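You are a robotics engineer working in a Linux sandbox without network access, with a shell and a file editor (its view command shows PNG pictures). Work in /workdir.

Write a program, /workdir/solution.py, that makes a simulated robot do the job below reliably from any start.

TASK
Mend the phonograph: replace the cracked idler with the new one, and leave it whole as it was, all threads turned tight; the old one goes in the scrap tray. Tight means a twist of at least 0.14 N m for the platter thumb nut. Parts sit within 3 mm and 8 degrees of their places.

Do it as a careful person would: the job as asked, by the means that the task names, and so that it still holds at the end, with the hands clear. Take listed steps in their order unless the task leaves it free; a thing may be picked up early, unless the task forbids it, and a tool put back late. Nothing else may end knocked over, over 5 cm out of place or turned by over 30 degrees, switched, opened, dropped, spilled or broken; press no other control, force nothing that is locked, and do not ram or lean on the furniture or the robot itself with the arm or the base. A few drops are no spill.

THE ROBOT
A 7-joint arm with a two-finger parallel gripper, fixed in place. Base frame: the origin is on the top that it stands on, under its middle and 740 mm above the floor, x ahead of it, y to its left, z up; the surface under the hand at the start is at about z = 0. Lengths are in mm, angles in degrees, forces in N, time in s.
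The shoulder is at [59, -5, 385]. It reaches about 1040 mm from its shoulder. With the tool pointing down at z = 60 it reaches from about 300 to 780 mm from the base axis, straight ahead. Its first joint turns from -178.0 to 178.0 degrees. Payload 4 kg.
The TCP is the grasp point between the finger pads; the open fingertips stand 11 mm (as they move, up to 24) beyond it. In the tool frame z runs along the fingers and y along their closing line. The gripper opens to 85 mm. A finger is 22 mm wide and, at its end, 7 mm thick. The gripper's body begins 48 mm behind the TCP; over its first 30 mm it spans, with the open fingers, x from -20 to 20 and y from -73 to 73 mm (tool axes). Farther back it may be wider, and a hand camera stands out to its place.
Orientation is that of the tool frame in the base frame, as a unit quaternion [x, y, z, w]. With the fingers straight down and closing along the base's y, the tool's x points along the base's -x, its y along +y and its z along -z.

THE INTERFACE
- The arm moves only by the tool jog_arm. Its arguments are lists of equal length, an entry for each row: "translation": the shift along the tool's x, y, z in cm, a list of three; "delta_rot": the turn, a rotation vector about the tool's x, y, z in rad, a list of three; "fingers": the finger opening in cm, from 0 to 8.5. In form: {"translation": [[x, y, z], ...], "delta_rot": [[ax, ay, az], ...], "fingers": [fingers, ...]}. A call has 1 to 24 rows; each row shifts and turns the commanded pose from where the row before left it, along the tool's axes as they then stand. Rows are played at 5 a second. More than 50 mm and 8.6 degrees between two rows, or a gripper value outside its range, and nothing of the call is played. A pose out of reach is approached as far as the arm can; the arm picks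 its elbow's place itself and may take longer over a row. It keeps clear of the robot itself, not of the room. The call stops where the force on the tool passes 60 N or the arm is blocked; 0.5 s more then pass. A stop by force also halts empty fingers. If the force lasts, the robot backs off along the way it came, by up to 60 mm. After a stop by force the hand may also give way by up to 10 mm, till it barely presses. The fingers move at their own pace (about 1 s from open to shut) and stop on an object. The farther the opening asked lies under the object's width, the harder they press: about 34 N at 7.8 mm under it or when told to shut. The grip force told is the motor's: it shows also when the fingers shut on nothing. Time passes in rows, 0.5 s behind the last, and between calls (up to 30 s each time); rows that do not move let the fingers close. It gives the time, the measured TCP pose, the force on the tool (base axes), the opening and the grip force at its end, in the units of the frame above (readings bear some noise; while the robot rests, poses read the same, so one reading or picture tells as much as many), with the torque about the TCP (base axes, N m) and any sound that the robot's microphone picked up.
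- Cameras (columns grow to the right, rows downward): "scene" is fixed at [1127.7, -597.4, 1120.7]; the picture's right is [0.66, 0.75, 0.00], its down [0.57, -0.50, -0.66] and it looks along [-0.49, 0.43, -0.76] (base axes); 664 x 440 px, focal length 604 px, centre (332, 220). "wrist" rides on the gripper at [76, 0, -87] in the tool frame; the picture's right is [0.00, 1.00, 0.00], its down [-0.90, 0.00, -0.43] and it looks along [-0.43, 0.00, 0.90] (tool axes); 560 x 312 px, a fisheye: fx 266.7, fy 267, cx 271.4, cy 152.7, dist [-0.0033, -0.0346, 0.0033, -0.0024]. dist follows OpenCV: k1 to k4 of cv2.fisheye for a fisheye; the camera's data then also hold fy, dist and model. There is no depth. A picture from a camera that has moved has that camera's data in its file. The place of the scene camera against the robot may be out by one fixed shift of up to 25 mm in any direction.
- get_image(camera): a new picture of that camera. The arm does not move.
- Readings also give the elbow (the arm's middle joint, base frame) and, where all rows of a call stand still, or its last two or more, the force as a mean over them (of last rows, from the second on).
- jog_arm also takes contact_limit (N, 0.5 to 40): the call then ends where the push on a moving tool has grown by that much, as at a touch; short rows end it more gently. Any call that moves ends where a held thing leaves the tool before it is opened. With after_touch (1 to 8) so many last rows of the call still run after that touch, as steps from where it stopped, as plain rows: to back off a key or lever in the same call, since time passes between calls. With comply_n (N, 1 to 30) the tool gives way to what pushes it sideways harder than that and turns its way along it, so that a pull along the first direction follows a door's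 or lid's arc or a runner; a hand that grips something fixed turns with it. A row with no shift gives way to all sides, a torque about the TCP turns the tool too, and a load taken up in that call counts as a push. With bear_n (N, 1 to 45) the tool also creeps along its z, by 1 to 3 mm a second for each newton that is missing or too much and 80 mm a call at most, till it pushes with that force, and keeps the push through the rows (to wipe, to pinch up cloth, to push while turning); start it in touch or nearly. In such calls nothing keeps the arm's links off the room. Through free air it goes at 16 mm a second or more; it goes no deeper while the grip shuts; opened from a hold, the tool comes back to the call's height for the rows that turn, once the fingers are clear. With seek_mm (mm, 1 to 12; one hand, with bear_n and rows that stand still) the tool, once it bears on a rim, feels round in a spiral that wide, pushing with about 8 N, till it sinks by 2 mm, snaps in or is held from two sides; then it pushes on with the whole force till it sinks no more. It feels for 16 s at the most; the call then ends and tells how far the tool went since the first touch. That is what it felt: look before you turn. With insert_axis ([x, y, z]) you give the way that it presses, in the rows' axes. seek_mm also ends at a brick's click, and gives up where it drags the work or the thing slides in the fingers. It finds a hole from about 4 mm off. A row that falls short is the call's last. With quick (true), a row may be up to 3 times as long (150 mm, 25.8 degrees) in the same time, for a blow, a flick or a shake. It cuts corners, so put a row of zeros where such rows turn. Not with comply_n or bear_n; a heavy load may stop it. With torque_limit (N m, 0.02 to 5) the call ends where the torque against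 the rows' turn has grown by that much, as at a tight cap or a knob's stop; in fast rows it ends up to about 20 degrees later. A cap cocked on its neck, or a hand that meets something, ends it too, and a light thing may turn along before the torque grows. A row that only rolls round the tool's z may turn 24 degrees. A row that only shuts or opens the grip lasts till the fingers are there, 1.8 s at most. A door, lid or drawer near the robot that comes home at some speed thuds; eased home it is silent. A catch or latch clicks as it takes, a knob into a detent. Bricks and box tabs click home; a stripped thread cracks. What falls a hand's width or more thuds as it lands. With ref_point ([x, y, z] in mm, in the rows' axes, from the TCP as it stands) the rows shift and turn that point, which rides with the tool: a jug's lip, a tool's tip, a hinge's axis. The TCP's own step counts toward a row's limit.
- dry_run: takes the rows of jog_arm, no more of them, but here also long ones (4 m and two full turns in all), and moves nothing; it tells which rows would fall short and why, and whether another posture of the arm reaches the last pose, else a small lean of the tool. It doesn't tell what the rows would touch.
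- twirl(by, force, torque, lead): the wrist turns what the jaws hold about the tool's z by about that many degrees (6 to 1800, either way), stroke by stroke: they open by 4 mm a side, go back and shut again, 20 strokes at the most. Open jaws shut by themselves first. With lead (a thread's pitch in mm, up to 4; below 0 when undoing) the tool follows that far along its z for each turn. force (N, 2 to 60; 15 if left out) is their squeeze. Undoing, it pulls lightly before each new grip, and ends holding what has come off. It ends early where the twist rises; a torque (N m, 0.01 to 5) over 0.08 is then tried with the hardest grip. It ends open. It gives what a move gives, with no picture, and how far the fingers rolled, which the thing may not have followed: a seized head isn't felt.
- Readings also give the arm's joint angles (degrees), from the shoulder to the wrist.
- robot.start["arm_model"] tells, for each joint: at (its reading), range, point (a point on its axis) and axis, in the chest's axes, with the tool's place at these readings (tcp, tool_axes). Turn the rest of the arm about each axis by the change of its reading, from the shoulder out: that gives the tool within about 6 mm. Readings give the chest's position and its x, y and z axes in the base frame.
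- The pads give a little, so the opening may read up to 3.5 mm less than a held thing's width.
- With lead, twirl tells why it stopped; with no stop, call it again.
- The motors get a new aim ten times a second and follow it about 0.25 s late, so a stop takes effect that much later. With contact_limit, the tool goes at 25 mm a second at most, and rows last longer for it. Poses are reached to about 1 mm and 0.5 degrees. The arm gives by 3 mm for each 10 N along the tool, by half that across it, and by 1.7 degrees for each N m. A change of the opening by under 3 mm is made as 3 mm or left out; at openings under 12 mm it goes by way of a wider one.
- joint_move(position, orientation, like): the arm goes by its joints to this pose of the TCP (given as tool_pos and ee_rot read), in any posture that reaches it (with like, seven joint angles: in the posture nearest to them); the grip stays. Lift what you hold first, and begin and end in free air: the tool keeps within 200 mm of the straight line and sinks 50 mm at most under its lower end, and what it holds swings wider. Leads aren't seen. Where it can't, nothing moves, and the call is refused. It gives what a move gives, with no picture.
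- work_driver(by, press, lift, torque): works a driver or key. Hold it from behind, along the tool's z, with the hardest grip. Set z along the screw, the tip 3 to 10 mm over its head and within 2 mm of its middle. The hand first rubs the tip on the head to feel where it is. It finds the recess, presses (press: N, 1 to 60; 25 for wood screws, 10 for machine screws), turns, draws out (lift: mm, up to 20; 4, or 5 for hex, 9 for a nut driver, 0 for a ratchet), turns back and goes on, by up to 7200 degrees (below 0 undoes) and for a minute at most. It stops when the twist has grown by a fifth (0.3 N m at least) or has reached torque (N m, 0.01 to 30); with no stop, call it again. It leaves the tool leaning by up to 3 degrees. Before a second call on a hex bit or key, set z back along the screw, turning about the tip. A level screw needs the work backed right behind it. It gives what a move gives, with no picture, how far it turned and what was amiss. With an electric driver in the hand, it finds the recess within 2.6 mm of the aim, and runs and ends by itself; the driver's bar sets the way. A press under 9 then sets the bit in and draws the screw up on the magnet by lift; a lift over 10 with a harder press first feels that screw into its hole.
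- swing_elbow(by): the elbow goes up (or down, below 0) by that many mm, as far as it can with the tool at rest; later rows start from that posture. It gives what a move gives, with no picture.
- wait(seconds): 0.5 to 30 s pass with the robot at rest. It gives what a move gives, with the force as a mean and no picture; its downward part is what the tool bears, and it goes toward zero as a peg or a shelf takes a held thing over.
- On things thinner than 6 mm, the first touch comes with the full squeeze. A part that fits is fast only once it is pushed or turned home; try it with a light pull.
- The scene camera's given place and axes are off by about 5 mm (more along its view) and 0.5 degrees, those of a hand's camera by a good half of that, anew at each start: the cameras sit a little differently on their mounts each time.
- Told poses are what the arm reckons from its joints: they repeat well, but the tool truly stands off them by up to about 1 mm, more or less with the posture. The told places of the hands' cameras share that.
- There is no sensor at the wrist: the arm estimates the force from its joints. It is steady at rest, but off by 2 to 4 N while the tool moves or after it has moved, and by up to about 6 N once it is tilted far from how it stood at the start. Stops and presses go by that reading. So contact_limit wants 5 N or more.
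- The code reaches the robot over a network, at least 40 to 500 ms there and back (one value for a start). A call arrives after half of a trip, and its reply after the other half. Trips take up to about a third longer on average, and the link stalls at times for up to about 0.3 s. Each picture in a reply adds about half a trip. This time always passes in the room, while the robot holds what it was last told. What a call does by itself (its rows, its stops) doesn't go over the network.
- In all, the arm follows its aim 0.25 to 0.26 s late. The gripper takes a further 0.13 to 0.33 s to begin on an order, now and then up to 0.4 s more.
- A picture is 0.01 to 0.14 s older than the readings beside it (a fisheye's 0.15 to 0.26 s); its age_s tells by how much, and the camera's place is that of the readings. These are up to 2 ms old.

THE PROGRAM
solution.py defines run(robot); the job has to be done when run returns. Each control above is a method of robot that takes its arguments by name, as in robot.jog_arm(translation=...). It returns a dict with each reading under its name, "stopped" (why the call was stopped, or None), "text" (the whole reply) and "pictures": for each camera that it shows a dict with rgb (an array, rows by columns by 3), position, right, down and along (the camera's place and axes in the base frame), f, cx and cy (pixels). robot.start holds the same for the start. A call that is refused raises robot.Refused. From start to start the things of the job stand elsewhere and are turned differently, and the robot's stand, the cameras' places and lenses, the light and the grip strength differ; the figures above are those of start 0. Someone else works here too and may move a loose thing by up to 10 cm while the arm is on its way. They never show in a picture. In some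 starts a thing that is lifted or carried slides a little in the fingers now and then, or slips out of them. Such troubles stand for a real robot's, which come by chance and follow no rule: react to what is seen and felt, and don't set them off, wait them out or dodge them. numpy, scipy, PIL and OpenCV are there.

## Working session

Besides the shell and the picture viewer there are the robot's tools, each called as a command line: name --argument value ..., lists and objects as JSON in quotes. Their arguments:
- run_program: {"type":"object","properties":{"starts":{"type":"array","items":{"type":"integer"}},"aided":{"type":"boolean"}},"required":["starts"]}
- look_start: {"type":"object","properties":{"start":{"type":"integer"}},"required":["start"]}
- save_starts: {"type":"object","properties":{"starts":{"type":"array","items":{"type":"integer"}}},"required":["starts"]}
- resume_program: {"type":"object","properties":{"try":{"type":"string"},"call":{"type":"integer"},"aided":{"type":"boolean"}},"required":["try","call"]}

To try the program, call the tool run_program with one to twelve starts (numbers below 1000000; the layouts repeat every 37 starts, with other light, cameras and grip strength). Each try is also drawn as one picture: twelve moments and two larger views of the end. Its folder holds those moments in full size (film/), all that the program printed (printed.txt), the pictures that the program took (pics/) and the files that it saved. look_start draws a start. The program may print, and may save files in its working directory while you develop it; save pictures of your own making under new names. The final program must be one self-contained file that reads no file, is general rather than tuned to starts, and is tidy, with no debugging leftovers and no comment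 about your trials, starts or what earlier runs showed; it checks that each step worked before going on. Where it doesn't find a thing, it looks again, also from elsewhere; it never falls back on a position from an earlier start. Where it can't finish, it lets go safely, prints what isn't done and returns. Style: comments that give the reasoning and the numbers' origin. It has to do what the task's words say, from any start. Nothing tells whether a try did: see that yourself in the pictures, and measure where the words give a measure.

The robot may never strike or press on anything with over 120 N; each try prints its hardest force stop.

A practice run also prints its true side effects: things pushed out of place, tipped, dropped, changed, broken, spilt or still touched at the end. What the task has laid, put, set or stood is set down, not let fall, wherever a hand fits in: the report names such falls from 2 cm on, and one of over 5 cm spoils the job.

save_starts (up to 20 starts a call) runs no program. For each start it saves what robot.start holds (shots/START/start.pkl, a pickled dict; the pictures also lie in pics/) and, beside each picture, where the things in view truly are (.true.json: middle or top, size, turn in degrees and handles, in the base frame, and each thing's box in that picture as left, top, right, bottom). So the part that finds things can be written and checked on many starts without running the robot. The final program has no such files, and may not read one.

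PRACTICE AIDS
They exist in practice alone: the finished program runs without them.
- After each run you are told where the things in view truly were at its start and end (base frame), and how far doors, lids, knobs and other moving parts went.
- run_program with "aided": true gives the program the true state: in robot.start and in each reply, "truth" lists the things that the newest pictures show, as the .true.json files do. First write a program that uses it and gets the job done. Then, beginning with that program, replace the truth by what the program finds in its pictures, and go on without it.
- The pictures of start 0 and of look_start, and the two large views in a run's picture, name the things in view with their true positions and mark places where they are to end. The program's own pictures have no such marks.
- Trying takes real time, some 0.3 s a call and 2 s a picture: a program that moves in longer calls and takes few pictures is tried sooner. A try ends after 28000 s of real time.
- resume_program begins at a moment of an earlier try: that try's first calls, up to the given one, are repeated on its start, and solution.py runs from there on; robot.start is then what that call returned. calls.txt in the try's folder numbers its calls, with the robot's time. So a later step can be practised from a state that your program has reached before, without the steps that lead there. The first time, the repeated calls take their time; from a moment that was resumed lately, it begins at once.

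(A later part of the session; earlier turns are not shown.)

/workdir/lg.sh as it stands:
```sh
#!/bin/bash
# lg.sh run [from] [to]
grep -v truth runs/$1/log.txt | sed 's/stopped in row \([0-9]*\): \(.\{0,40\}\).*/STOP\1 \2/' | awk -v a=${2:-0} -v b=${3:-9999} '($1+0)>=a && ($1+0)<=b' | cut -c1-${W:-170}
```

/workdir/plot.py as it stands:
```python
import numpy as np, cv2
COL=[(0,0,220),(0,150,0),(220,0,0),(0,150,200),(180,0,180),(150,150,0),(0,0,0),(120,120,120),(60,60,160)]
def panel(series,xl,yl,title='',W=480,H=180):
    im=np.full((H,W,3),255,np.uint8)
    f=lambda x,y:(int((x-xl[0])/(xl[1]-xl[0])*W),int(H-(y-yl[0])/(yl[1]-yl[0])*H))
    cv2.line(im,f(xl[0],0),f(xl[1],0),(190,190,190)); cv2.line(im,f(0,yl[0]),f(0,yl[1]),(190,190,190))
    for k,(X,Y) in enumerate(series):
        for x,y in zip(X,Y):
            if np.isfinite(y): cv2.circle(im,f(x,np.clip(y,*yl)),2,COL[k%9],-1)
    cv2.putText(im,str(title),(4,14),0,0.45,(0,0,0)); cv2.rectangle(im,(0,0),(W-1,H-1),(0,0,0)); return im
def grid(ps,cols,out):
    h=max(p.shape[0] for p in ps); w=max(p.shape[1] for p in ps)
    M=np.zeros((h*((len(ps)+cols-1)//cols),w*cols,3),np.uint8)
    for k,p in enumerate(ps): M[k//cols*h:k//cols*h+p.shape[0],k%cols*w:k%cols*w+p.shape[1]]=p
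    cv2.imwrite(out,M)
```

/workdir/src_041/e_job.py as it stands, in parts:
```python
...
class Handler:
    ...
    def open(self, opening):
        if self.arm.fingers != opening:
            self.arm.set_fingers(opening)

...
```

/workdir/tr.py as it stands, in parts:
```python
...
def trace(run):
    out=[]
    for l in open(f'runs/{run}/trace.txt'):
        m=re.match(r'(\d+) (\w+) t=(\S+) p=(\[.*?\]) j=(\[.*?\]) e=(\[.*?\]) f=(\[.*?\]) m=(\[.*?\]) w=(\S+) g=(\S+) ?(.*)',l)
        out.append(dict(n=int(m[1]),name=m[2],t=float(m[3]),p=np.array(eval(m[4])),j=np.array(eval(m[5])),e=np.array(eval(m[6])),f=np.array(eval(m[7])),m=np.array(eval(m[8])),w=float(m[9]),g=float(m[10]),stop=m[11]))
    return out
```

```bash
cd /workdir && grep -E "^(2|3|4|3[0-4]|9[6-9]|11[3-4]|12[2-5]|17[7-9]|18[0-9]|19[0-3]|21[4-8]) " runs/057_start10/trace.txt | grep -v get_image | sed 's/ f=.*g=[0-9.]*//' | cut -c1-170; echo; W=190 ./lg.sh 057_start121 158 290 | grep -v "== trouble"
```

```text
2 joint_move t=5.7 p=[660.0, -10.6, 379.8] j=[8.8, 43.8, 25.9, 48.4, -17.6, 91.0, -80.5] e=[351.1, 38.8, 686.9] 
3 jog_arm t=8.4 p=[659.6, -10.3, 379.7] j=[12.8, 44.6, 36.4, 49.5, -24.6, 91.7, -131.2] e=[351.8, 60.0, 682.0] 
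30 jog_arm t=64.9 p=[384.2, -103.8, 380.2] j=[-27.1, 6.8, -10.3, 104.4, 1.4, 68.8, -1.5] e=[101.0, -27.0, 802.8] 
32 jog_arm t=68.7 p=[384.1, -103.8, 380.5] j=[-21.1, 6.4, -3.4, 104.7, 0.4, 68.8, -71.9] e=[102.1, -21.9, 802.9] 
34 jog_arm t=72.6 p=[384.3, -104.0, 380.3] j=[-15.3, 6.3, 3.2, 104.8, -0.5, 68.8, -143.0] e=[103.9, -17.9, 803.0] 
96 jog_arm t=254.2 p=[645.1, 42.3, 163.0] j=[-19.4, 62.1, -52.4, 72.7, 49.6, 67.7, 89.9] e=[406.1, -130.0, 586.1] stopped in row 9: the held thing left the tool; the comm
98 jog_arm t=256.8 p=[644.8, 42.2, 163.0] j=[-19.4, 62.1, -52.4, 72.6, 49.5, 67.8, 90.0] e=[406.1, -130.0, 586.1] 
99 jog_arm t=257.9 p=[645.1, 42.7, 200.8] j=[-19.5, 59.3, -53.7, 70.8, 47.2, 71.5, 91.6] e=[395.9, -126.9, 603.9] 
113 jog_arm t=285.8 p=[659.5, -10.0, 380.1] j=[2.6, 42.4, 9.0, 48.9, -5.8, 88.9, -140.6] e=[343.9, 6.8, 695.1] 
114 jog_arm t=287.4 p=[659.5, -10.1, 379.7] j=[2.4, 42.5, 9.0, 48.6, -6.0, 89.1, -140.8] e=[345.1, 6.9, 694.0] 
122 jog_arm t=303.3 p=[659.6, -10.2, 379.6] j=[-17.6, 49.4, -48.6, 47.2, 34.7, 94.1, 127.1] e=[359.0, -103.0, 662.0] 
124 jog_arm t=312.2 p=[383.7, -103.1, 379.4] j=[-67.9, 13.8, -60.4, 103.5, 12.6, 70.1, 130.2] e=[88.0, -90.8, 794.9] 
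125 jog_arm t=313.7 p=[383.8, -103.1, 379.4] j=[-67.8, 13.8, -60.4, 103.4, 12.6, 70.1, 130.2] e=[88.0, -90.8, 794.9] 
177 jog_arm t=420.6 p=[694.6, 89.9, 180.6] j=[-1.6, 59.2, -24.3, 56.1, 22.4, 68.5, -155.7] e=[419.9, -15.9, 602.2] 
179 jog_arm t=425.3 p=[660.1, -10.1, 379.5] j=[-10.6, 44.8, -25.8, 47.8, 18.1, 90.2, -153.1] e=[347.8, -60.1, 684.9] 
180 jog_arm t=426.9 p=[660.2, -10.3, 379.5] j=[-10.7, 45.2, -25.9, 47.1, 17.9, 90.8, -152.8] e=[350.0, -61.0, 683.0] 
182 jog_arm t=430.9 p=[660.0, -10.4, 379.6] j=[-14.7, 47.3, -38.8, 47.0, 27.6, 92.5, -85.8] e=[355.0, -84.1, 673.0] 
184 jog_arm t=434.8 p=[660.1, -10.2, 379.5] j=[-18.2, 50.5, -52.6, 46.8, 38.2, 95.4, -18.2] e=[363.2, -108.0, 656.0] 
186 jog_arm t=438.8 p=[659.8, -10.9, 379.8] j=[-20.5, 53.6, -63.5, 46.7, 46.6, 98.3, 50.1] e=[371.0, -125.9, 639.0] 
188 jog_arm t=442.8 p=[659.6, -11.2, 379.4] j=[-21.8, 57.1, -74.4, 46.7, 55.7, 102.0, 119.0] e=[380.9, -140.0, 618.1] 
190 jog_arm t=451.5 p=[486.1, -58.9, 377.2] j=[-52.4, 46.7, -89.6, 88.4, 47.0, 91.0, 96.8] e=[235.0, -245.9, 677.9] stopped in row 8: the arm was blocked (forearm on some
192 jog_arm t=453.3 p=[486.2, -59.0, 377.3] j=[-52.3, 46.7, -89.5, 88.3, 47.0, 91.0, 96.8] e=[235.0, -245.9, 677.9] 
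193 jog_arm t=454.4 p=[486.2, -58.9, 377.3] j=[-52.3, 46.7, -89.5, 88.3, 47.0, 91.0, 96.8] e=[235.0, -245.9, 677.9] 
214 jog_arm t=496.9 p=[660.2, -10.8, 379.9] j=[-20.4, 53.9, -64.0, 46.3, 47.1, 98.7, 122.2] e=[372.2, -125.9, 636.9] 
216 jog_arm t=505.4 p=[526.0, -42.7, 378.4] j=[-43.7, 41.3, -73.4, 80.9, 39.1, 85.9, 107.6] e=[250.9, -196.0, 705.0] stopped in row 7: the arm was blocked (upper arm on s
218 jog_arm t=507.2 p=[526.0, -40.3, 380.2] j=[-43.3, 40.7, -72.9, 80.9, 38.6, 85.7, 108.0] e=[250.1, -191.9, 708.0] 

160 measure collar [732.07, -31.6, 58.0] 0.94 last [733.76, -30.26, 58.0] tcp [733.1, -29.7, 175.9] [-14.4, 67.4, -40.0, 44.1, 37.5, 77.2, -15.2]
163 best new idler 0.01 [383.17, 260.93, 0.0]
176 marks new idler 3.32 [248.0, 206.75, 0.0] 0.1 [525.75, -24.25, 32.0] 0.18 [553.25, 17.0, 58.0]
176 found new idler 3.32 [248.0, 206.75, 0.0] [0.0, 0.0, 1.0]
181 salvage new idler [248.0, 206.75, 0.0] [0.0, 0.0, 1.0] 0.0 0 0.0 short 0.5 43.7
182 lift 11.5 True [247.7, 206.4, 35.0] 10.3 [1.0, 1.5, 0.1] 0 43.7
183 turning place [445.0, 200.0, 0.0] 75.0 25.0
186 lower new idler [444.44, 200.32, 0.3] [-0.9, 0.8, 2.2] 43.7 STOP13 the force on the tool changed by as much
195 marks new idler 3.97 [442.75, 200.5, 0.0]
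198 probe [442.75, 200.5, 0.0] 43.7
200 idler height [444.07, 201.32, 1.43] [0.01, 0.0, 1.0]
204 tip over [0.44, 0.06, 0.13] 43.7 [-47.9, 106.2, -72.3, 98.1, 53.9, 47.3, 76.4]
208 tipped [0.54, -0.96, 10.44] 43.7 [25.7, 71.0, -38.4, 90.2, 66.0, 74.7, 6.1]
217 marks new idler 0.09 [457.0, 242.25, 0.0]
217 best new idler 0.64 [451.25, 198.5, 0.0]
221 probe [451.25, 198.5, 0.0] 11.5
227 tip over [0.04, 0.06, 0.03] 43.1 [-48.3, 109.4, -76.8, 96.6, 58.3, 51.8, 73.9]
230 tipped [0.39, -0.05, -0.56] 43.1 [19.9, 75.5, -45.4, 90.3, 73.5, 80.0, 4.5]
239 marks new idler 4.71 [451.75, 199.0, 0.0]
243 probe [451.75, 199.0, 0.0] 43.1
245 idler height [451.2, 198.77, 3.4] [0.02, 0.02, 1.0]
249 tip over [-0.36, 0.46, -0.67] 43.1 [-48.5, 111.2, -78.8, 96.3, 60.4, 53.9, 72.4]
253 tipped [-0.06, -0.66, 9.64] 43.1 [20.1, 76.3, -49.1, 88.9, 74.1, 83.6, 4.2]
262 marks new idler 0.09 [444.0, 240.75, 0.0]
262 best new idler 0.66 [452.75, 206.0, 0.0]
266 probe [452.75, 206.0, 0.0] 11.5
272 tip over [0.04, -0.54, 0.13] 43.1 [-47.6, 111.0, -78.6, 96.2, 60.3, 53.1, 71.9]
275 tipped [-0.31, -0.25, 0.04] 43.1 [19.8, 76.8, -47.7, 89.2, 74.8, 82.3, 4.0]
284 marks new idler 4.2 [453.25, 206.5, 0.0]
288 probe [453.25, 206.5, 0.0] 43.1
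290 idler height [452.15, 206.39, 1.32] [0.02, 0.02, 1.0]
```

```bash
cd /workdir && cat > elb.py <<'E'
import re,glob,os,sys,numpy as np
for d in sorted(sum((glob.glob(f'runs/{p}_start*') for p in sys.argv[1:]),[])):
    if not os.path.exists(d+'/trace.txt'): continue
    R=[]
    for l in open(d+'/trace.txt'):
        m=re.match(r'(\d+) (\w+) t=\S+ p=(\[.*?\]) j=(\[.*?\]) e=(\[.*?\])',l)
        if m:
            p,j,e=map(lambda s:np.array(eval(s)),m.groups()[2:]); u=p[:2]-[60,0]; u/=np.linalg.norm(u); w=e[:2]-[60,0]
            R.append((int(m[1]),u[0]*w[1]-u[1]*w[0],e[2]))
    R=np.array(R); k=abs(R[:,1]).argmax()
    print(f"{d[5:]}: {R[k,1]:.0f}@{R[k,0]:.0f},z{R[k,2]:.0f} p90={np.percentile(abs(R[:,1]),90):.0f}",end=' | ')
E
python elb.py 041 042 057; echo; grep -h "idler height" runs/0*/log.txt | wc -l; grep -l "idler height" runs/0*/log.txt | tr '\n' ' '; cat oj.py | head -30; grep swing runs/057_start{84,158}/trace.txt | cut -c1-190
```

```text
041_start52: -273@46,z589 p90=165 | 041_start53: -256@47,z609 p90=179 | 041_start54: -253@44,z614 p90=171 | 041_start55: -217@44,z657 p90=167 | 041_start56: -253@44,z610 p90=170 | 041_start57: -231@44,z620 p90=181 | 041_start59: -242@46,z601 p90=180 | 041_start60: -275@44,z549 p90=183 | 041_start61: -262@44,z581 p90=182 | 041_start69: -234@44,z629 p90=172 | 042_start58: -234@44,z625 p90=173 | 042_start62: -279@44,z579 p90=195 | 042_start63: -238@44,z633 p90=174 | 042_start64: -269@44,z582 p90=174 | 042_start65: -250@45,z602 p90=184 | 042_start66: -269@44,z586 p90=166 | 042_start67: -252@44,z605 p90=167 | 042_start68: -273@44,z584 p90=179 | 042_start70: -272@45,z568 p90=177 | 042_start71: -236@44,z624 p90=178 | 042_start72: -241@44,z614 p90=175 | 042_start73: -266@44,z605 p90=188 | 057_start10: -225@194,z561 p90=151 | 057_start121: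 -403@201,z318 p90=383 | 057_start13: -261@46,z571 p90=184 | 057_start158: -233@127,z505 p90=119 | 057_start195: -287@128,z442 p90=113 | 057_start47: -244@127,z477 p90=114 | 057_start59: -234@44,z611 p90=184 | 057_start7: -271@44,z572 p90=176 | 057_start84: -253@127,z441 p90=116 | 
36
runs/035_start13/log.txt runs/035_start21/log.txt runs/035_start28/log.txt runs/035_start33/log.txt runs/036_start12/log.txt runs/036_start14/log.txt runs/036_start18/log.txt runs/038_start19/log.txt runs/040_start26/log.txt runs/040_start27/log.txt runs/040_start29/log.txt runs/040_start34/log.txt runs/040_start35/log.txt runs/043_start1/log.txt runs/043_start12/log.txt runs/043_start21/log.txt runs/043_start26/log.txt runs/043_start3/log.txt runs/043_start30/log.txt runs/043_start34/log.txt runs/043_start4/log.txt runs/043_start9/log.txt runs/057_start121/log.txt # offline job rebuilt from a saved state
import sys,glob,json,warnings,os,re,pickle,zlib,base64; warnings.simplefilter('ignore')
exec(''.join(open(f'src/{n}.py').read() for n in ('a_head','b_arm','c_view','d_find','e_job','z_dev')))
from plot import grid as mont
def log(*a): pass
SCENE[0]=np.array([1100,-500,900.])
THINGS={t.name:t for t in list(globals().values()) if isinstance(t,Thing)}
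def view(run,call):
    d=pickle.load(open(f'runs/{run}/view_{call}.bin','rb')); p=d['pic']; p['rgb']=cv2.imdecode(np.frombuffer(p['rgb'],np.uint8),1)
    v=View(p,d['mount'],d['gains'],d['hand']); v.d=d; return v
def calls(run,kind='view'): return sorted(int(f.split('_')[-1][:-4]) for f in glob.glob(f'runs/{run}/{kind}_*.bin'))
class R: start=None
def job_at(run,call):
    k=[c for c in calls(run,'state') if c<=call][-1]
    job=restore(R,base64.b64encode(open(f'runs/{run}/state_{k}.bin','rb').read()),k)
    v=view(run,[c for c in calls(run) if c<=call][-1]); job.places.clear(); job.places.update({THINGS[n]:p for n,p in v.d['places'].items()}); job.hold=None
    return job
def cases(pat='02[57]_*'):
    out=[]; seen=set()
    for r in sorted(glob.glob('runs/'+pat)):
        for m in re.finditer(r'(\d+) LANDED ([a-z ]+) \((?:array\()?\[(.*?)\]\)?, (\d+)\) near \[(.*?)\]',open(r+'/log.txt').read()):
            c=np.array(eval(m[3]),float); key=(r,tuple(c))
            if key not in seen and c[2]>0: out.append((r[5:],int(m[1]),THINGS[m[2]],c,int(m[4]),at(eval(m[5]),0)))
            seen.add(key)
    return out
def far(r,k): return [view(r,j) for j in calls(r) if k-9<=j<=k]
def close(r,k): return [view(r,j) for j in calls(r) if k<j<=k+7][:3]
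def ortho(v,c,half,res,z): return np.nan_to_num(v.colours(grid(c,half,res,z))).clip(0,255).astype(np.uint8)[::-1,::-1,::-1].copy()
runs/057_start84/trace.txt:127 swing_elbow t=282.3 p=[749.6, -17.7, 148.7] j=[-37.2, 83.2, -82.1, 90.6, 113.9, 63.9, -63.3] e=[386.0, -261.0, 441.1] f=[0.6, 2.7, -0.7] m=[-0.36, 0.01, -0.29]
runs/057_start84/trace.txt:132 swing_elbow t=292.9 p=[781.5, -18.1, 124.1] j=[-3.2, 55.7, -3.0, 85.0, 24.8, 5.2, -23.1] e=[406.9, -25.0, 621.9] f=[1.9, 1.9, 0.8] m=[-0.3, 0.38, -0.17] w=15.6
runs/057_start158/trace.txt:127 swing_elbow t=282.0 p=[749.3, -17.4, 148.4] j=[-35.4, 74.2, -69.5, 91.0, 107.7, 52.0, -68.3] e=[382.9, -241.1, 505.1] f=[1.6, 1.6, -2.0] m=[-0.17, -0.11, -0.1
runs/057_start158/trace.txt:136 swing_elbow t=297.2 p=[775.5, -21.8, 151.5] j=[-7.2, 52.9, -9.1, 86.0, 41.0, 8.9, -36.1] e=[390.9, -48.0, 640.1] f=[1.2, 1.2, -0.9] m=[-0.04, 0.03, -0.31] w=1
```

```bash
cd /workdir && wc -l src/*.py && cat src/a_head.py src/b_arm.py
```

```text
   33 src/a_head.py
    6 src/a_head0.py
  169 src/b_arm.py
  211 src/c_view.py
  341 src/d_find.py
 1152 src/e_job.py
   66 src/z_dev.py
 1978 total
"""Replace the cracked idler of a phonograph.

The thumb nut, the platter and the idler's cap come off in turn and are parked on the table.
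The cracked idler goes in the scrap tray.  The new one, the cap, the platter and the nut go on,
and the nut is turned tight.

First the hand camera is calibrated on the platter's mat and the table is mapped.  A part is
measured again just before it is taken, since someone may have moved it; one that is gone, or
has slipped out of the fingers, is searched for and set upright.  Each step checks its outcome
by sight, touch or sound, and is begun again if it has failed.

Lengths are in mm, angles in degrees and forces in N, all in the base frame, with the table at
z = 0.  A thing's place is that of its foot, the middle of its underside.  The sizes and colours
of the things were measured in pictures and by touch; the hand's are from the robot's data.
"""

from dataclasses import dataclass, field

import cv2
import numpy as np
from scipy import ndimage, optimize
from scipy.spatial.transform import Rotation as Rot

OPEN = 85.0     # the gripper's full opening
UP = np.array([0, 0, 1.0])


class Trouble(Exception):
    """A step that did not work."""


class OutOfReach(Trouble):
    """No stance of the arm gets at a part."""

# ------------------------------------------------------------------- the arm

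def unit(degrees):
    return np.array([np.cos(np.radians(degrees)), np.sin(np.radians(degrees))])


def bearing(v):
    return np.degrees(np.arctan2(v[..., 1], v[..., 0]))


def wrap(degrees):
    return (degrees + 180) % 360 - 180


def at(xy, z):
    return np.array([xy[0], xy[1], z], float)


def tool_frame(heading, pitch=0.0):
    """Fingers down, the camera on the side of `heading`.  `pitch` swings the
    fingertips to that side about the closing line, which stays level: a part
    taken at some pitch stays upright at any heading while the pitch is kept."""
    return Rot.from_euler("ZYX", [heading, -pitch, 180], degrees=True).as_matrix()


def split_frame(frame):
    """A tool frame as a heading and a lean (a level rotation vector)."""
    axis = np.cross([0, 0, -1.0], frame[:, 2])
    size = np.linalg.norm(axis)
    lean = axis * (np.arctan2(size, -frame[2, 2]) / max(size, 1e-9))
    return bearing(Rot.from_rotvec(-lean).apply(frame[:, 0])), lean


def tip_reach(opening):
    """How far the fingertips stand beyond the TCP, measured by touching the table."""
    return float(np.interp(opening, [0, 16, 28, 44, 60, 85], [24.2, 24.4, 23.7, 21.9, 18.9, 11]))


class Arm:
    """Moves in the base frame.  Rows add to the commanded pose, not to the measured
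    one (which scatters round it by 0.3 mm), so the commanded pose is kept here."""

    def __init__(self, robot):
        self.robot = robot
        self.reply = robot.start
        self.fingers = OPEN
        self.snaps = 0      # how many the microphone has heard
        model = robot.start["arm_model"]
        joints = np.array(model["point"])
        self.shoulder = at(joints[0], joints[1][2]) + robot.start["chest position"]
        self.hand_length = np.linalg.norm(joints[5] - model["tcp"])
        upper, fore = np.linalg.norm(joints[3] - joints[1]), np.linalg.norm(joints[5] - joints[3])
        # Shoulder-to-wrist spans with the elbow 22 degrees from straight and 2 from folded.
        bends = np.radians([model["range"][3][1] - 2, 22])
        self.spans = np.sqrt(upper ** 2 + fore ** 2 + 2 * upper * fore * np.cos(bends))
        self.resync()

    pos = property(lambda self: np.array(self.reply["tool_pos"], float))
    frame = property(lambda self: Rot.from_quat(self.reply["ee_rot"]).as_matrix())
    force = property(lambda self: np.array(self.reply["wrist_force"], float))
    twist = property(lambda self: self.reply["moment"][2])
    width = property(lambda self: self.reply["grip_width"])

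    def resync(self):
        self.aim, self.aim_frame = self.pos, self.frame

    def outward(self, xy):
        return bearing(xy[..., :2] - self.shoulder[:2])

    def wrist_roll(self):
        """The heading counted from outward, on the same turn as the last joint."""
        last_joint = self.reply["joint angles"][6]
        roll = split_frame(self.aim_frame)[0] - self.outward(self.aim)
        return last_joint + wrap(roll - last_joint)

    def reaches(self, point, heading, pitch):
        wrist = point - self.hand_length * tool_frame(heading, pitch)[:, 2]
        return self.spans[0] <= np.linalg.norm(wrist - self.shoulder) <= self.spans[1]

    def twisted(self):
        """The plain posture has the elbow up, and joints 3 and 5 within 85 degrees at any
        roll of the hand.  The arm may start in another one, or get there through the
        straight wrist that it has close to its base; it then runs into joint limits."""
        joints = self.reply["joint angles"]
        return max(abs(joints[2]), abs(joints[4])) > 95

    def unfold(self, point):
        """Go by the joints to a point high over the table, into the plain posture.  The
        robot does not find that for every pose, so several rolls are tried."""
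        azimuth = self.outward(point)
        for roll in (-90, 0, 90, -45, 45):
            try:
                self.reply = self.robot.joint_move(
                    position=point.tolist(), like=[azimuth, 25, 0, 95, 0, 60, roll],
                    orientation=Rot.from_matrix(tool_frame(azimuth + roll)).as_quat().tolist())
            except self.robot.Refused:
                continue
            self.resync()
            if not self.twisted() and not self.reply["stopped"]:
                return
        raise Trouble("the arm does not get into its plain posture")

    def follow(self, points, heading=None, pitch=0.0, step=40.0, rest=0, **options):
        """Go along a polyline in rows of `step` mm while turning evenly to heading and pitch
        (no heading: keep the frame), then stand for `rest` rows.  Returns False where the
        robot cut the move short."""
        points = np.vstack([self.aim, points])
        along = np.r_[0, np.cumsum(np.linalg.norm(np.diff(points, axis=0), axis=1))]
        first, lean = split_frame(self.aim_frame)
        turn, swing = 0.0, np.zeros(3)
        if heading is not None:
            # The last joint has +-175 degrees about "camera outward": turn the way
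            # that keeps it in there, which is not always the shorter one.
            azimuth = self.outward(points[-1])
            turn = (wrap(heading - azimuth) - self.wrist_roll()
                    + wrap(azimuth - self.outward(points[0])))
            swing = split_frame(tool_frame(heading, pitch))[1] - lean
        # A row may turn 8.6 degrees at most.
        angle = abs(turn) + np.degrees(np.linalg.norm(swing))
        count = int(max(1, np.ceil(along[-1] / step), np.ceil(angle / 8)))
        shares = np.r_[np.linspace(0, 1, count + 1), np.ones(rest)]
        path = np.array([np.interp(shares * along[-1], along, c) for c in points.T]).T
        frames = [Rot.from_rotvec(lean + s * swing).as_matrix() @ tool_frame(first + s * turn)
                  for s in shares]
        for begin in range(0, len(shares) - 1, 24):
            rows = range(begin, min(begin + 24, len(shares) - 1))
            self.reply = self.robot.jog_arm(
                translation=[(frames[i].T @ (path[i + 1] - path[i]) / 10).tolist() for i in rows],
                delta_rot=[Rot.from_matrix(frames[i].T @ frames[i + 1]).as_rotvec().tolist()
                           for i in rows],
                fingers=[self.fingers / 10] * len(rows), **options)
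            self.snaps += "heard: snap" in self.reply["text"]
            if self.reply["stopped"] or "out of reach" in self.reply["text"]:
                self.resync()
                return False
        self.aim, self.aim_frame = path[-1], frames[-1]
        return True

    def move(self, points, heading=None, pitch=0.0, **options):
        """A move through free air.  There the measured pose tells of the commanded
        one, so part of the gap is booked against the command: this wears off the
        error that each resync brings in."""
        if not self.follow(points, heading, pitch, **options):
            raise Trouble(f"a move fell short: {self.reply['stopped'] or 'out of reach'}")
        self.aim = self.aim + 0.4 * (self.pos - self.aim)
        gap = Rot.from_matrix(self.frame @ self.aim_frame.T).as_rotvec()
        self.aim_frame = Rot.from_rotvec(0.4 * gap).as_matrix() @ self.aim_frame

    def swing_elbow(self, by):
        self.reply = self.robot.swing_elbow(by=by)
        self.resync()

    def set_fingers(self, opening):
        self.fingers = opening
        self.follow(self.aim, rest=1)

    def roll_to(self, roll, step=20.0):
        """Turn the upright hand on the spot; such rows may turn up to 24 degrees."""
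        turn = np.radians(self.wrist_roll() - roll)
        count = int(abs(turn) / np.radians(step)) + 1
        for rows in np.array_split(range(count), count // 25 + 1):
            self.reply = self.robot.jog_arm(
                translation=[[0, 0, 0]] * len(rows), delta_rot=[[0, 0, turn / count]] * len(rows),
                fingers=[self.fingers / 10] * len(rows))
            if self.reply["stopped"]:
                self.resync()
                raise Trouble(f"a turn fell short: {self.reply['stopped']}")
        self.aim_frame = self.aim_frame @ Rot.from_euler("z", turn).as_matrix()
```

```bash
cd /workdir && sed -n 1,480p src/e_job.py
```

```text
# ------------------------------------------------------- looking and handling

HOVER = 55.0    # from this far back the camera sees a part clear of the fingers
HALF_FINGER = 11.0
PITCHES = (0, 4, -4, 8, -8, 12, -12, 16, -16, 20, 25, 30, 35, 40, 45)
# The hand as balls (x, y, z in the tool frame; radius): links, camera, wrist.
HAND = ((0, 55, -35, 20), (0, -55, -35, 20), (75, 0, -85, 55), (0, 0, -150, 55))
SWEEP = 140.0   # all of these stay within this radius of the tool's axis
# The pitches between which a part is tipped over.  The cap topples from 59 degrees on,
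# the nut from 70, the idler from 77.
SWINGS = {CAP: (45, -23), NUT: (55, -33), NEW_IDLER: (55, -33)}


def by_score(hit):
    return hit[0]


def tilt(axis, heading):
    """The pitch at which the fingers lie along an axis, seen across that heading."""
    return -float(np.degrees(np.arctan2(axis[:2] @ unit(heading), axis[2])))


@dataclass
class Hold:
    """How a part sits in the fingers: it stands upright when the tool has this pitch."""
    part: Thing
    pitch: float
    offset: np.ndarray          # the part's foot in the tool frame
    seen: np.ndarray = None     # the same as the camera saw it when the fingers had shut

    @classmethod
    def plan(cls, part, pitch):
        """A leaning finger's lower corner keeps the height of a straight one's end, and
        the tool's axis crosses the part's 4 mm over its top: the pads then cover most."""
        lean = np.radians(abs(pitch))
        crossing = part.height + 4
        from_tips = (crossing - part.tips - HALF_FINGER * np.sin(lean)) / np.cos(lean)
        return cls(part, pitch, np.array([0, 0, tip_reach(part.width) - from_tips])
                   - crossing * tool_frame(0, pitch)[2])

    def tcp(self, foot, heading):
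        return foot - tool_frame(heading, self.pitch) @ self.offset


@dataclass
class Loss:
    """Where a thing was last, and what has been tried since."""
    place: np.ndarray
    searches: int = 0
    stances: list = field(default_factory=list)     # those that missed it
    vacant: list = field(default_factory=list)      # places where it only seemed to be


class Handler:
    """Finds things, picks them up, carries them and sets them down."""

    def __init__(self, robot):
        self.robot = robot
        self.arm = Arm(robot)
        eye = View(robot.start["pictures"]["wrist"])
        self.eye_place = (eye.told_position - self.arm.pos) @ self.arm.frame
        self.eye_axes = eye.told_axes @ self.arm.frame
        self.scene = View(robot.start["pictures"]["scene"])
        self.mount, self.gains, self.mat_light = np.zeros(6), np.ones(3), None
        self.places = {}        # where each thing's foot was last seen or set
        self.losses = {}        # for things that are no longer there
        self.room = None
        self.stations = []      # points from which the hand camera sees the whole table
        self.kept_free = None   # where the platter is to go
        self.stances = {}       # the heading and pitch for each part on its pin
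        self.hold = None
        self.spindle = self.stud = None
        self.troubled = False   # whether anything has gone wrong so far

    def seat(self, part):
        return at(self.stud if part in ON_STUD else self.spindle, SEAT[part])

    def seated(self, part):
        return part in self.places and self.places[part][2] > Room.LOW

    def in_tray(self, foot):
        """An idler's middle lies within 45 mm of the tray's if it is inside, else 72 mm off."""
        return TRAY in self.places and np.linalg.norm((foot - self.places[TRAY])[:2]) < 45

    def lose(self, thing):
        if thing in self.places:
            self.losses[thing] = Loss(self.places.pop(thing))

    # ---- looking

    def look(self):
        """A picture of the hand camera.  The hand's pose is taken from the camera's,
        which is read after the arm has settled."""
        picture = self.robot.get_image(camera="wrist")["pictures"]["wrist"]
        view = View(picture, self.mount, self.gains)
        frame = view.told_axes.T @ self.eye_axes
        view.hand = (view.told_position - frame @ self.eye_place, frame, self.arm.width)
        keep(self, view)  # DEV
        return view

    def look_round(self, point, rolls=(-144, -72, 0, 72, 144)):
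        """Pictures at several rolls of the hand: each shows a band along the closing line."""
        arm, views = self.arm, []
        if arm.wrist_roll() * rolls[0] < 0:
            rolls = rolls[::-1]
        for roll in rolls:
            arm.move(point, arm.outward(point) + roll, rest=2)
            views.append(self.look())
        return views

    def station(self, place, z=380.0):
        """A point over a place, or as near as the arm gets at that height, which clears
        the 265 mm leaflet."""
        arm = self.arm
        reach = np.clip(np.linalg.norm((place - arm.shoulder)[:2]), 340, 600)
        return at(arm.shoulder[:2] + reach * unit(arm.outward(place)), z)

    def best(self, views, thing, near=None, within=1000):
        """Where a thing scores best in these views, or None."""
        near = at(self.arm.shoulder, 0) if near is None else near
        on_table = self.room and thing is not DECK and near[2] < 10
        allowed = self.room.on_table if on_table else None
        score, foot = max((spot(v, thing, near, within, allowed) for v in views), key=by_score)
        log("best", thing.name, score, foot)  # DEV
        return foot if score > 0.62 else None

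    def find_mark(self, views, part, near, within):
        """The best score for a small part's mark on all that it can rest on, and its foot."""
        room, step = self.room, max(1.5, part.radius / 8)
        heights = room.heights(part)
        free = np.all([room.distance(foot) > (thing.width + part.radius) / 2
                       for thing, foot in self.places.items() if thing not in (part, TRAY)], axis=0)
        if part in self.losses:
            # A part that falls from a hand's height, or is moved, mostly stays within 100 mm.
            distance = room.distance(self.losses[part].place)
            free = free * np.interp(distance, [100, 350], [1.35, 0.55])
            for place in self.losses[part].vacant:
                free[room.distance(place) < 10] *= 0.3
        if part is NUT and TRAY in self.places:
            # The tray's inner corners look a little like the nut.
            free = free * np.where(room.distance(self.places[TRAY]) < TRAY.radius + 5, 0.4, 1)
        # Table or tray; mat or plate, whose edge it may overhang; round its own seat, where
        # the bare pin looks a little like the cap.
        off_pin = room.distance(self.seat(part))
        grounds = [(0, free * room.top * (heights <= room.LOW)),
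                   *((z, free * ndimage.binary_dilation(heights == z, iterations=2))
                     for z in (MAT.height, room.PLATE, SEAT[PLATTER] + MAT.height)),
                   (SEAT[part], (off_pin < 24) * np.where((part is CAP) & (off_pin < 8), 0.3, 1))]
        hits = [(0, near)]
        for z, ground in grounds:
            feet = grid(near, within, step, z)
            weights = room.sample(ground, feet)
            if weights.any():
                scores = part.mark.scores(views, feet, step, room.hides) * weights
                hits.append((scores.max(), feet.reshape(-1, 3)[scores.argmax()]))
        log("marks", part.name, *[x for hit in hits[1:] for x in hit])  # DEV
        return max(hits, key=by_score)

    def find(self, views, thing, near, within):
        """A thing's likeliest score, foot and axis.  A score of 1 is the least to go by,
        and 2 leaves no doubt."""
        if thing is PLATTER:
            pose = fallen_platter(views, near, self.mat_light)
            if pose and pose[0][2] > 8:
                return 2, *pose
        elif thing.mark:
            score, foot = self.find_mark(views, thing, near, within)
            if score > 1:
                # The fit's lean scatters by up to 15 degrees on an idler that lies flat.
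                pose = (foot, UP) if thing in (NUT, CAP) else idler_pose(views, thing, foot)
                return score, *(pose if 0.4 < pose[1][2] < np.cos(np.radians(15)) else (foot, UP))
            # On its side it shows by its colour alone, which counts only near where it fell.
            if thing in self.losses:
                near, within = self.losses[thing].place, min(within, 170)
        foot = self.best(views, thing, at(near, 0), within)
        if foot is None and thing is NEW_IDLER:
            foot = idler_on_edge(views, self.room, near, self.mat_light)
        return (0 if foot is None else 1 if thing.mark else 2), foot, UP

    def search(self, thing):
        """Look for a thing round its last place, then from the stations.  A part that may
        have fallen is fetched into the open, so that it ends on the table in any case."""
        arm, room = self.arm, self.room
        self.lose(thing)
        points, hits = list(self.stations), []
        if thing in self.losses:
            # From 230 mm up the cap is still 14 pixels wide.  Each new search looks from
            # another side and lower down, where other things glare or hide it.
            loss = self.losses[thing]
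            again, loss.searches = loss.searches > 0, loss.searches + 1
            wanted = loss.place[:2] + 70 * again * unit(135 * loss.searches)
            reach = room.distance(arm.shoulder)
            free = (room.leeway > SWEEP) & (reach > 340) & (reach < 700)
            nearest = room.points[free][room.distance(wanted)[free].argmin()]
            points.insert(0, at(nearest, 180 if again else 230))
        self.rise(max(200 - arm.aim[2], 0))
        self.spread(OPEN)
        self.untwist()
        for point in points:
            self.travel(point, arm.outward(point) + arm.wrist_roll())
            hits.append(self.find(self.look_round(point), thing, point, 1.6 * point[2]))
            if hits[-1][0] > 1.9:
                break
        score, foot, axis = max(hits, key=by_score)
        log("found", thing.name, score, foot, axis)  # DEV
        if score < 1 and thing is CAP:
            # Back on its stud, it does not show against the new idler's bright face.
            foot = self.seat(CAP)
        elif score < 1:
            raise Trouble(f"the {thing.name} is not to be seen")
        # The cracked idler may stay in the tray, unless it leans on the wall and can be had.
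        scrapped = (thing is OLD_IDLER and self.in_tray(foot)
                    and (axis[2] == 1 or len(self.losses[thing].stances) > 1))
        if (thing.mark or foot[2] > 0) and not scrapped:
            self.salvage(thing, foot, axis)
        else:
            self.places[thing] = foot

    def hover(self, part, foot, heading, pitch):
        """Go where the open fingers point at a part, and look."""
        self.spread(part.width + 16)
        self.untwist()
        tcp = Hold.plan(part, pitch).tcp(foot, heading)
        self.travel(tcp - HOVER * tool_frame(heading, pitch)[:, 2], heading, pitch)
        return self.look()

    def measure(self, view, thing, near):
        """A thing's place by its rims (None: not there), and whether the view was
        straight enough and the fit good enough to work by it."""
        foot, share = fit_rims(view, thing.rims, near)
        if share < 0.8:
            # Someone may have moved it by up to 100 mm.
            found = self.best([view], thing, near, 110)
            if found is None:
                return None, False
            foot, share = fit_rims(view, thing.rims, found)
        log("measure", thing.name, foot, share, "last", near, "tcp", self.arm.pos, self.arm.reply["joint angles"])  # DEV
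        return foot, share > 0.55 and np.linalg.norm(foot - near) < 8

    def locate(self, part, pitch=None):
        """Hover over a part on the table and measure its place; returns the stance."""
        for _ in range(5):
            if part not in self.places:
                self.search(part)
            last = self.places[part]
            stance = self.stance(part, last, pitch)
            foot, sure = self.measure(self.hover(part, last, *stance), part, last)
            if foot is None:
                self.search(part)
                continue
            self.places[part] = foot
            if sure:
                return stance
            if np.linalg.norm(foot - last) < 5:
                # It is there, but leans or is partly hidden: fetch it into the open.
                self.salvage(part, foot, UP)
        raise Trouble(f"the {part.name} cannot be made out")

    # ---- planning

    def stance(self, part, foot, pitch=None, headings=None, axis=UP, lean_cost=60, shunned=()):
        """The heading and pitch that reach a part with the most room for the hand.  The
        pitch counts from the part's axis, which has to lean along the heading.  Costs are
        in degrees of roll: a gap of 20 mm is free, one of 0 costs as much as a lean of 7."""
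        arm, room = self.arm, self.room
        outward = arm.outward(foot)
        span = part.width / 2 + 12
        balls = np.array([(0, y, z, 10) for y in (-span, span) for z in (15, -10)] + list(HAND))
        heights = room.heights(part)
        near = (room.distance(foot) < 220) & (heights > foot[2] + part.tips + 2) & ~room.open_air
        columns = np.r_[np.c_[room.points[near][:, :2], heights[near]], [[0, 0, 0]]]
        options = []
        for heading in outward + np.arange(-135, 136, 15) if headings is None else headings:
            for lean in PITCHES if pitch is None else [pitch]:
                tool_pitch = lean + tilt(axis, heading)
                frame = tool_frame(heading, tool_pitch)
                tcp = foot - frame @ Hold.plan(part, lean).offset
                if not all(arm.reaches(tcp + up * UP, heading, tool_pitch) for up in (0, 80)):
                    continue
                centres = tcp + balls[:, :3] @ frame.T
                gaps = centres[:, None] - columns
                gaps[..., 2] = np.maximum(gaps[..., 2], 0)
                gaps = np.linalg.norm(gaps, axis=-1).min(1) - balls[:, 3]
                # The camera also has to stay off the table.
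                gaps[-2] = min(gaps[-2], centres[-2, 2] - 25)
                misses = sum(abs(wrap(heading - h)) < 40 and abs(lean - p) < 8 for h, p in shunned)
                cost = (abs(wrap(heading - outward)) + lean_cost * abs(lean) + 600 * misses
                        + 30 * abs(tilt(axis, heading + 90)) + sum(np.maximum(20 - gaps, 0) ** 2))
                options.append((cost, heading, lean))
        if not options:
            raise OutOfReach(f"the {part.name} is out of reach")
        return min(options)[1:]

    def leaning_room(self, part, feet, headings, pitch):
        """The least gap, up to 30 mm, round a hand that leans far over to take a part at
        each of these places.  The palm and the wrist then come low as well."""
        room = self.room
        heights = room.heights(part) * ~room.open_air
        gaps = np.full(headings.shape, 30.0)
        wrist = (0, 0, -self.arm.hand_length, 60)
        for x, y, z, radius in (*HAND, (0, 0, -75, 35), (0, 0, -230, 50), wrist):
            ahead, left, up = tool_frame(0, pitch) @ [x, y, z - tip_reach(part.width)]
            free = room.clearance(heights > max(part.tips + up - radius, 0))
            offsets = np.moveaxis(ahead * unit(headings) + left * unit(headings + 90), 0, -1)
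            gaps = np.minimum(gaps, room.sample(free, feet[:, :2] + offsets) - radius)
        return gaps

    def parking(self, part, near, pitches, shunned=()):
        """Bare table near a place, with room for the hand, in reach at these pitches and
        by a way that is wide enough.  Nearer than 340 mm the wrist stands straight.
        Costs are in mm of detour."""
        arm, room = self.arm, self.room
        free = room.clearance(room.heights(part) > 0)
        reach = room.distance(arm.shoulder)
        cost = (room.distance(near) + 5 * np.maximum(part.radius + 65 - free, 0)
                + 3 * np.maximum(SWEEP + 10 - room.leeway, 0) + 10 * np.maximum(340 - reach, 0))
        for place in shunned:
            cost += 1000 * (room.distance(place) < 2 * part.radius + 12)
        if part is not PLATTER and self.seated(PLATTER):
            cost += 10 * np.maximum(PLATTER.radius + 80 - room.distance(self.kept_free), 0)
        # The robot's mast stands behind its shoulder.
        usable = ((free > part.radius + 12) & (reach > 275) & (reach < 830)
                  & (room.points[..., 0] > 80))
        feet, cost = room.points[usable], cost[usable]
        if max(pitches) > 8:
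            gaps = self.leaning_room(part, feet, arm.outward(feet), max(pitches))
            cost += 30 * np.maximum(10 - gaps, 0)
        width = min(part.radius + 15, room.sample(room.leeway, near))
        for foot in feet[np.argsort(cost)]:
            poses = [(Hold.plan(part, p).tcp(foot, heading), heading, p)
                     for p in pitches for heading in [arm.outward(foot) + 135 * (p < 0)]]
            if (all(arm.reaches(tcp + up * UP, *rest) for tcp, *rest in poses for up in (0, 130))
                    and room.sample(room.leeway, self.route(near[:2], foot[:2])).min() >= width):
                return foot
        raise Trouble(f"there is no room for the {part.name}")

    def turning_place(self, part, near):
        """The place and heading with the most room to tip a part over, and the least gap
        round the hand there.  It swings across the line of reach: along it, the wrist
        would pass through straight."""
        arm, room = self.arm, self.room
        reach = room.distance(arm.shoulder)
        free = room.clearance(room.heights(part) > 0)
        usable = (reach > 340) & (reach < 700) & (free > part.radius + 25)
        feet = room.points[usable]
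        headings = arm.outward(feet) + np.c_[[-120, -105, -90, -75, 75, 90, 105, 120]]
        gaps = np.minimum(*(self.leaning_room(part, feet, headings, p) for p in SWINGS[part]))
        # The part moves by up to 30 mm as it topples.
        cost = (room.distance(near) + 4 * np.maximum(430 - reach, 0)
                + 20 * np.maximum(part.radius + 50 - free, 0))
        cost = cost[usable] - 30 * gaps + 1000 * (gaps < 0)
        for way, cell in zip(*np.unravel_index(np.argsort(cost, axis=None), cost.shape)):
            if all(arm.reaches(at(feet[cell], z), headings[way, cell], pitch)
                   for z in (20, 100) for pitch in SWINGS[part]):
                log("turning place", feet[cell], headings[way, cell] - arm.outward(feet[cell]), gaps[way, cell])  # DEV
                return feet[cell], headings[way, cell], gaps[way, cell]
        raise Trouble(f"there is no room for the {part.name}")

    def route(self, start, goal, under=None):
        """A way with one bend: off tall things, within the arm's ring of reach, and
        rather round what is `under` than over it."""
        room, shoulder = self.room, self.arm.shoulder[:2]
        bends = grid((start + goal) / 2, 240, 20, 0).reshape(-1, 1, 3)[..., :2]
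        shares = np.linspace(0, 1, 60)[:, None]
        ways = np.hstack([start + shares * (bends - start), bends + shares * (goal - bends)])
        reach = np.linalg.norm(ways - shoulder, axis=-1)
        ends = reach[0, [0, -1]]
        tight = (np.maximum(SWEEP - room.sample(room.leeway, ways), 0) / 20) ** 2
        beyond = np.maximum(min(300, *ends) - reach, 0) + np.maximum(reach - max(680, *ends), 0)
        steps = np.linalg.norm(np.diff(ways, axis=1), axis=-1)
        over = 0 if under is None else room.sample(1.5 * (under > 0) + under / 40, ways)
        cost = (steps * (1 + tight + beyond + over)[:, 1:]).sum(1)
        return ways[np.argmin(cost + 0.01 * np.ptp(steps, axis=1))]

    # ---- moving

    def spread(self, opening):
        if self.arm.fingers != opening:
            self.arm.set_fingers(opening)

    def travel(self, goal, heading, pitch=0.0):
        """Go to a pose over the table, no higher than what lies on the way demands."""
        arm, room, hold = self.arm, self.room, self.hold
        path = [goal]
        if np.linalg.norm((goal - arm.aim)[:2]) > 25:
            heights = room.heights(hold and hold.part)
            # A load passes 14 mm over things and bare fingers 25, with 20 mm to spare
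            # sideways.  The links and the camera are wider, but ride higher.
            radius, drop = (hold.part.radius, hold.offset[2] + 14) if hold else (45, 50)
            under = room.highest(heights, radius + 20)
            way = self.route(arm.aim[:2], goal[:2], under if hold else None)
            lean = max(np.radians(abs(pitch)), np.linalg.norm(split_frame(arm.aim_frame)[1]))
            links, camera = (room.sample(room.highest(heights, r), way) for r in (90, SWEEP))
            need = np.max([room.sample(under, way) + drop + 10 * lean,
                           links + 5 + 50 * lean, camera - 20 + 110 * lean], axis=0)
            if max(arm.aim[2], goal[2]) > room.TALL:
                need[room.sample(room.leeway, way) < 85] = room.TALL + 10
            # Rise once and sink once.
            need = np.minimum(np.maximum.accumulate(need), np.maximum.accumulate(need[::-1])[::-1])
            floor = min(arm.aim[2], goal[2]) if hold else np.linspace(arm.aim[2], goal[2], len(way))
            path = [*np.c_[way, np.maximum(need, floor)], goal]
        arm.move(path, heading, pitch, step=15 if hold else 30, rest=2)

    def rise(self, by, **options):
        self.arm.move(self.arm.aim + by * UP, **options)

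    def untwist(self):
        """Changing the posture swings the hand wide, so that is done high up."""
        arm = self.arm
        if arm.twisted():
            arm.follow(at(arm.aim, 380))
            arm.unfold(self.station(arm.aim))

    # ---- holding

    def held_foot(self):
        return self.arm.pos + self.arm.frame @ self.hold.offset

    def holds(self, part):
        return abs(self.arm.width - part.width) < 2.5

    def empty(self):
        """Whichever way a part has turned in the fingers, it is 11 mm thick at least."""
        return not 6 < self.arm.width < self.hold.part.width + 6

    def check_hold(self):
        if self.empty():
            raise Trouble(f"the {self.hold.part.name} slipped out of the fingers")

    def seen_in_hand(self, view, sunk=0.0):
        """The held part's foot in the tool frame, sought that much lower than it was taken."""
        tcp, frame, _ = view.hand
        expected = tcp + frame @ self.hold.offset - sunk * UP
        foot, share = fit_rims(view, self.hold.part.rims, expected)
        return (foot + sunk * UP - tcp) @ frame, share

    def check_slide(self):
        """A part that stays put reads the same within 1 mm.  One that has sunk in the
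        fingers does so when it is sought that much lower, and is still true to its pin.
        After any other slide it has to be taken afresh."""
        view, hold = self.look(), self.hold
        fits = [(np.linalg.norm(seen - hold.seen), sunk) for sunk in range(12)
                for seen, share in [self.seen_in_hand(view, sunk)] if share > 0.55]
        shift, sunk = min(fits, default=(np.inf, 0))
        log("in hand", shift, sunk, len(fits))  # DEV
        if shift > 1.3:
            raise Trouble(f"the {hold.part.name} slid in the fingers")
        hold.offset -= sunk * self.arm.frame[2]

    def reach_down(self, part, heading, pitch):
        """From the hover, put the open fingers round the part just measured."""
        tcp = Hold.plan(part, pitch).tcp(self.places[part], heading)
        if not self.arm.follow(tcp, step=5, contact_limit=8):
            self.lose(part)
            raise Trouble(f"the fingers met something on their way to the {part.name}")

    def close_on(self, part, heading, pitch):
        arm = self.arm
        self.reach_down(part, heading, pitch)
        arm.set_fingers(0)
        log("grip", part.name, arm.pos, arm.width, arm.force, arm.reply["grip_force"])  # DEV
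        if not self.holds(part):
            self.lose(part)
            raise Trouble(f"the fingers missed the {part.name}")
        # Closing centres the part between the pads, or the hand on the part.
        arm.resync()
        self.hold = Hold(part, pitch, arm.frame.T @ (self.places[part] - arm.pos) * [1, 0, 1])
        self.hold.seen = self.seen_in_hand(self.look())[0]

    def lift(self, by, step):
        """Raise the held part; returns False, with the hand down again, if it is fast.  The
        hand then stays behind, or reads 15 N or more of the deck's weight; under the
        platter, the heaviest part, it reads 8 at most."""
        arm = self.arm
        z, rest = arm.pos[2], min(arm.force[2], 0)
        played = arm.follow(arm.aim + by * UP, step=step)
        log("lift", by, played, arm.pos, arm.pos[2] - z, arm.force, rest, arm.width)  # DEV
        came = played and arm.pos[2] - z > by / 2 and rest - arm.force[2] < 12
```

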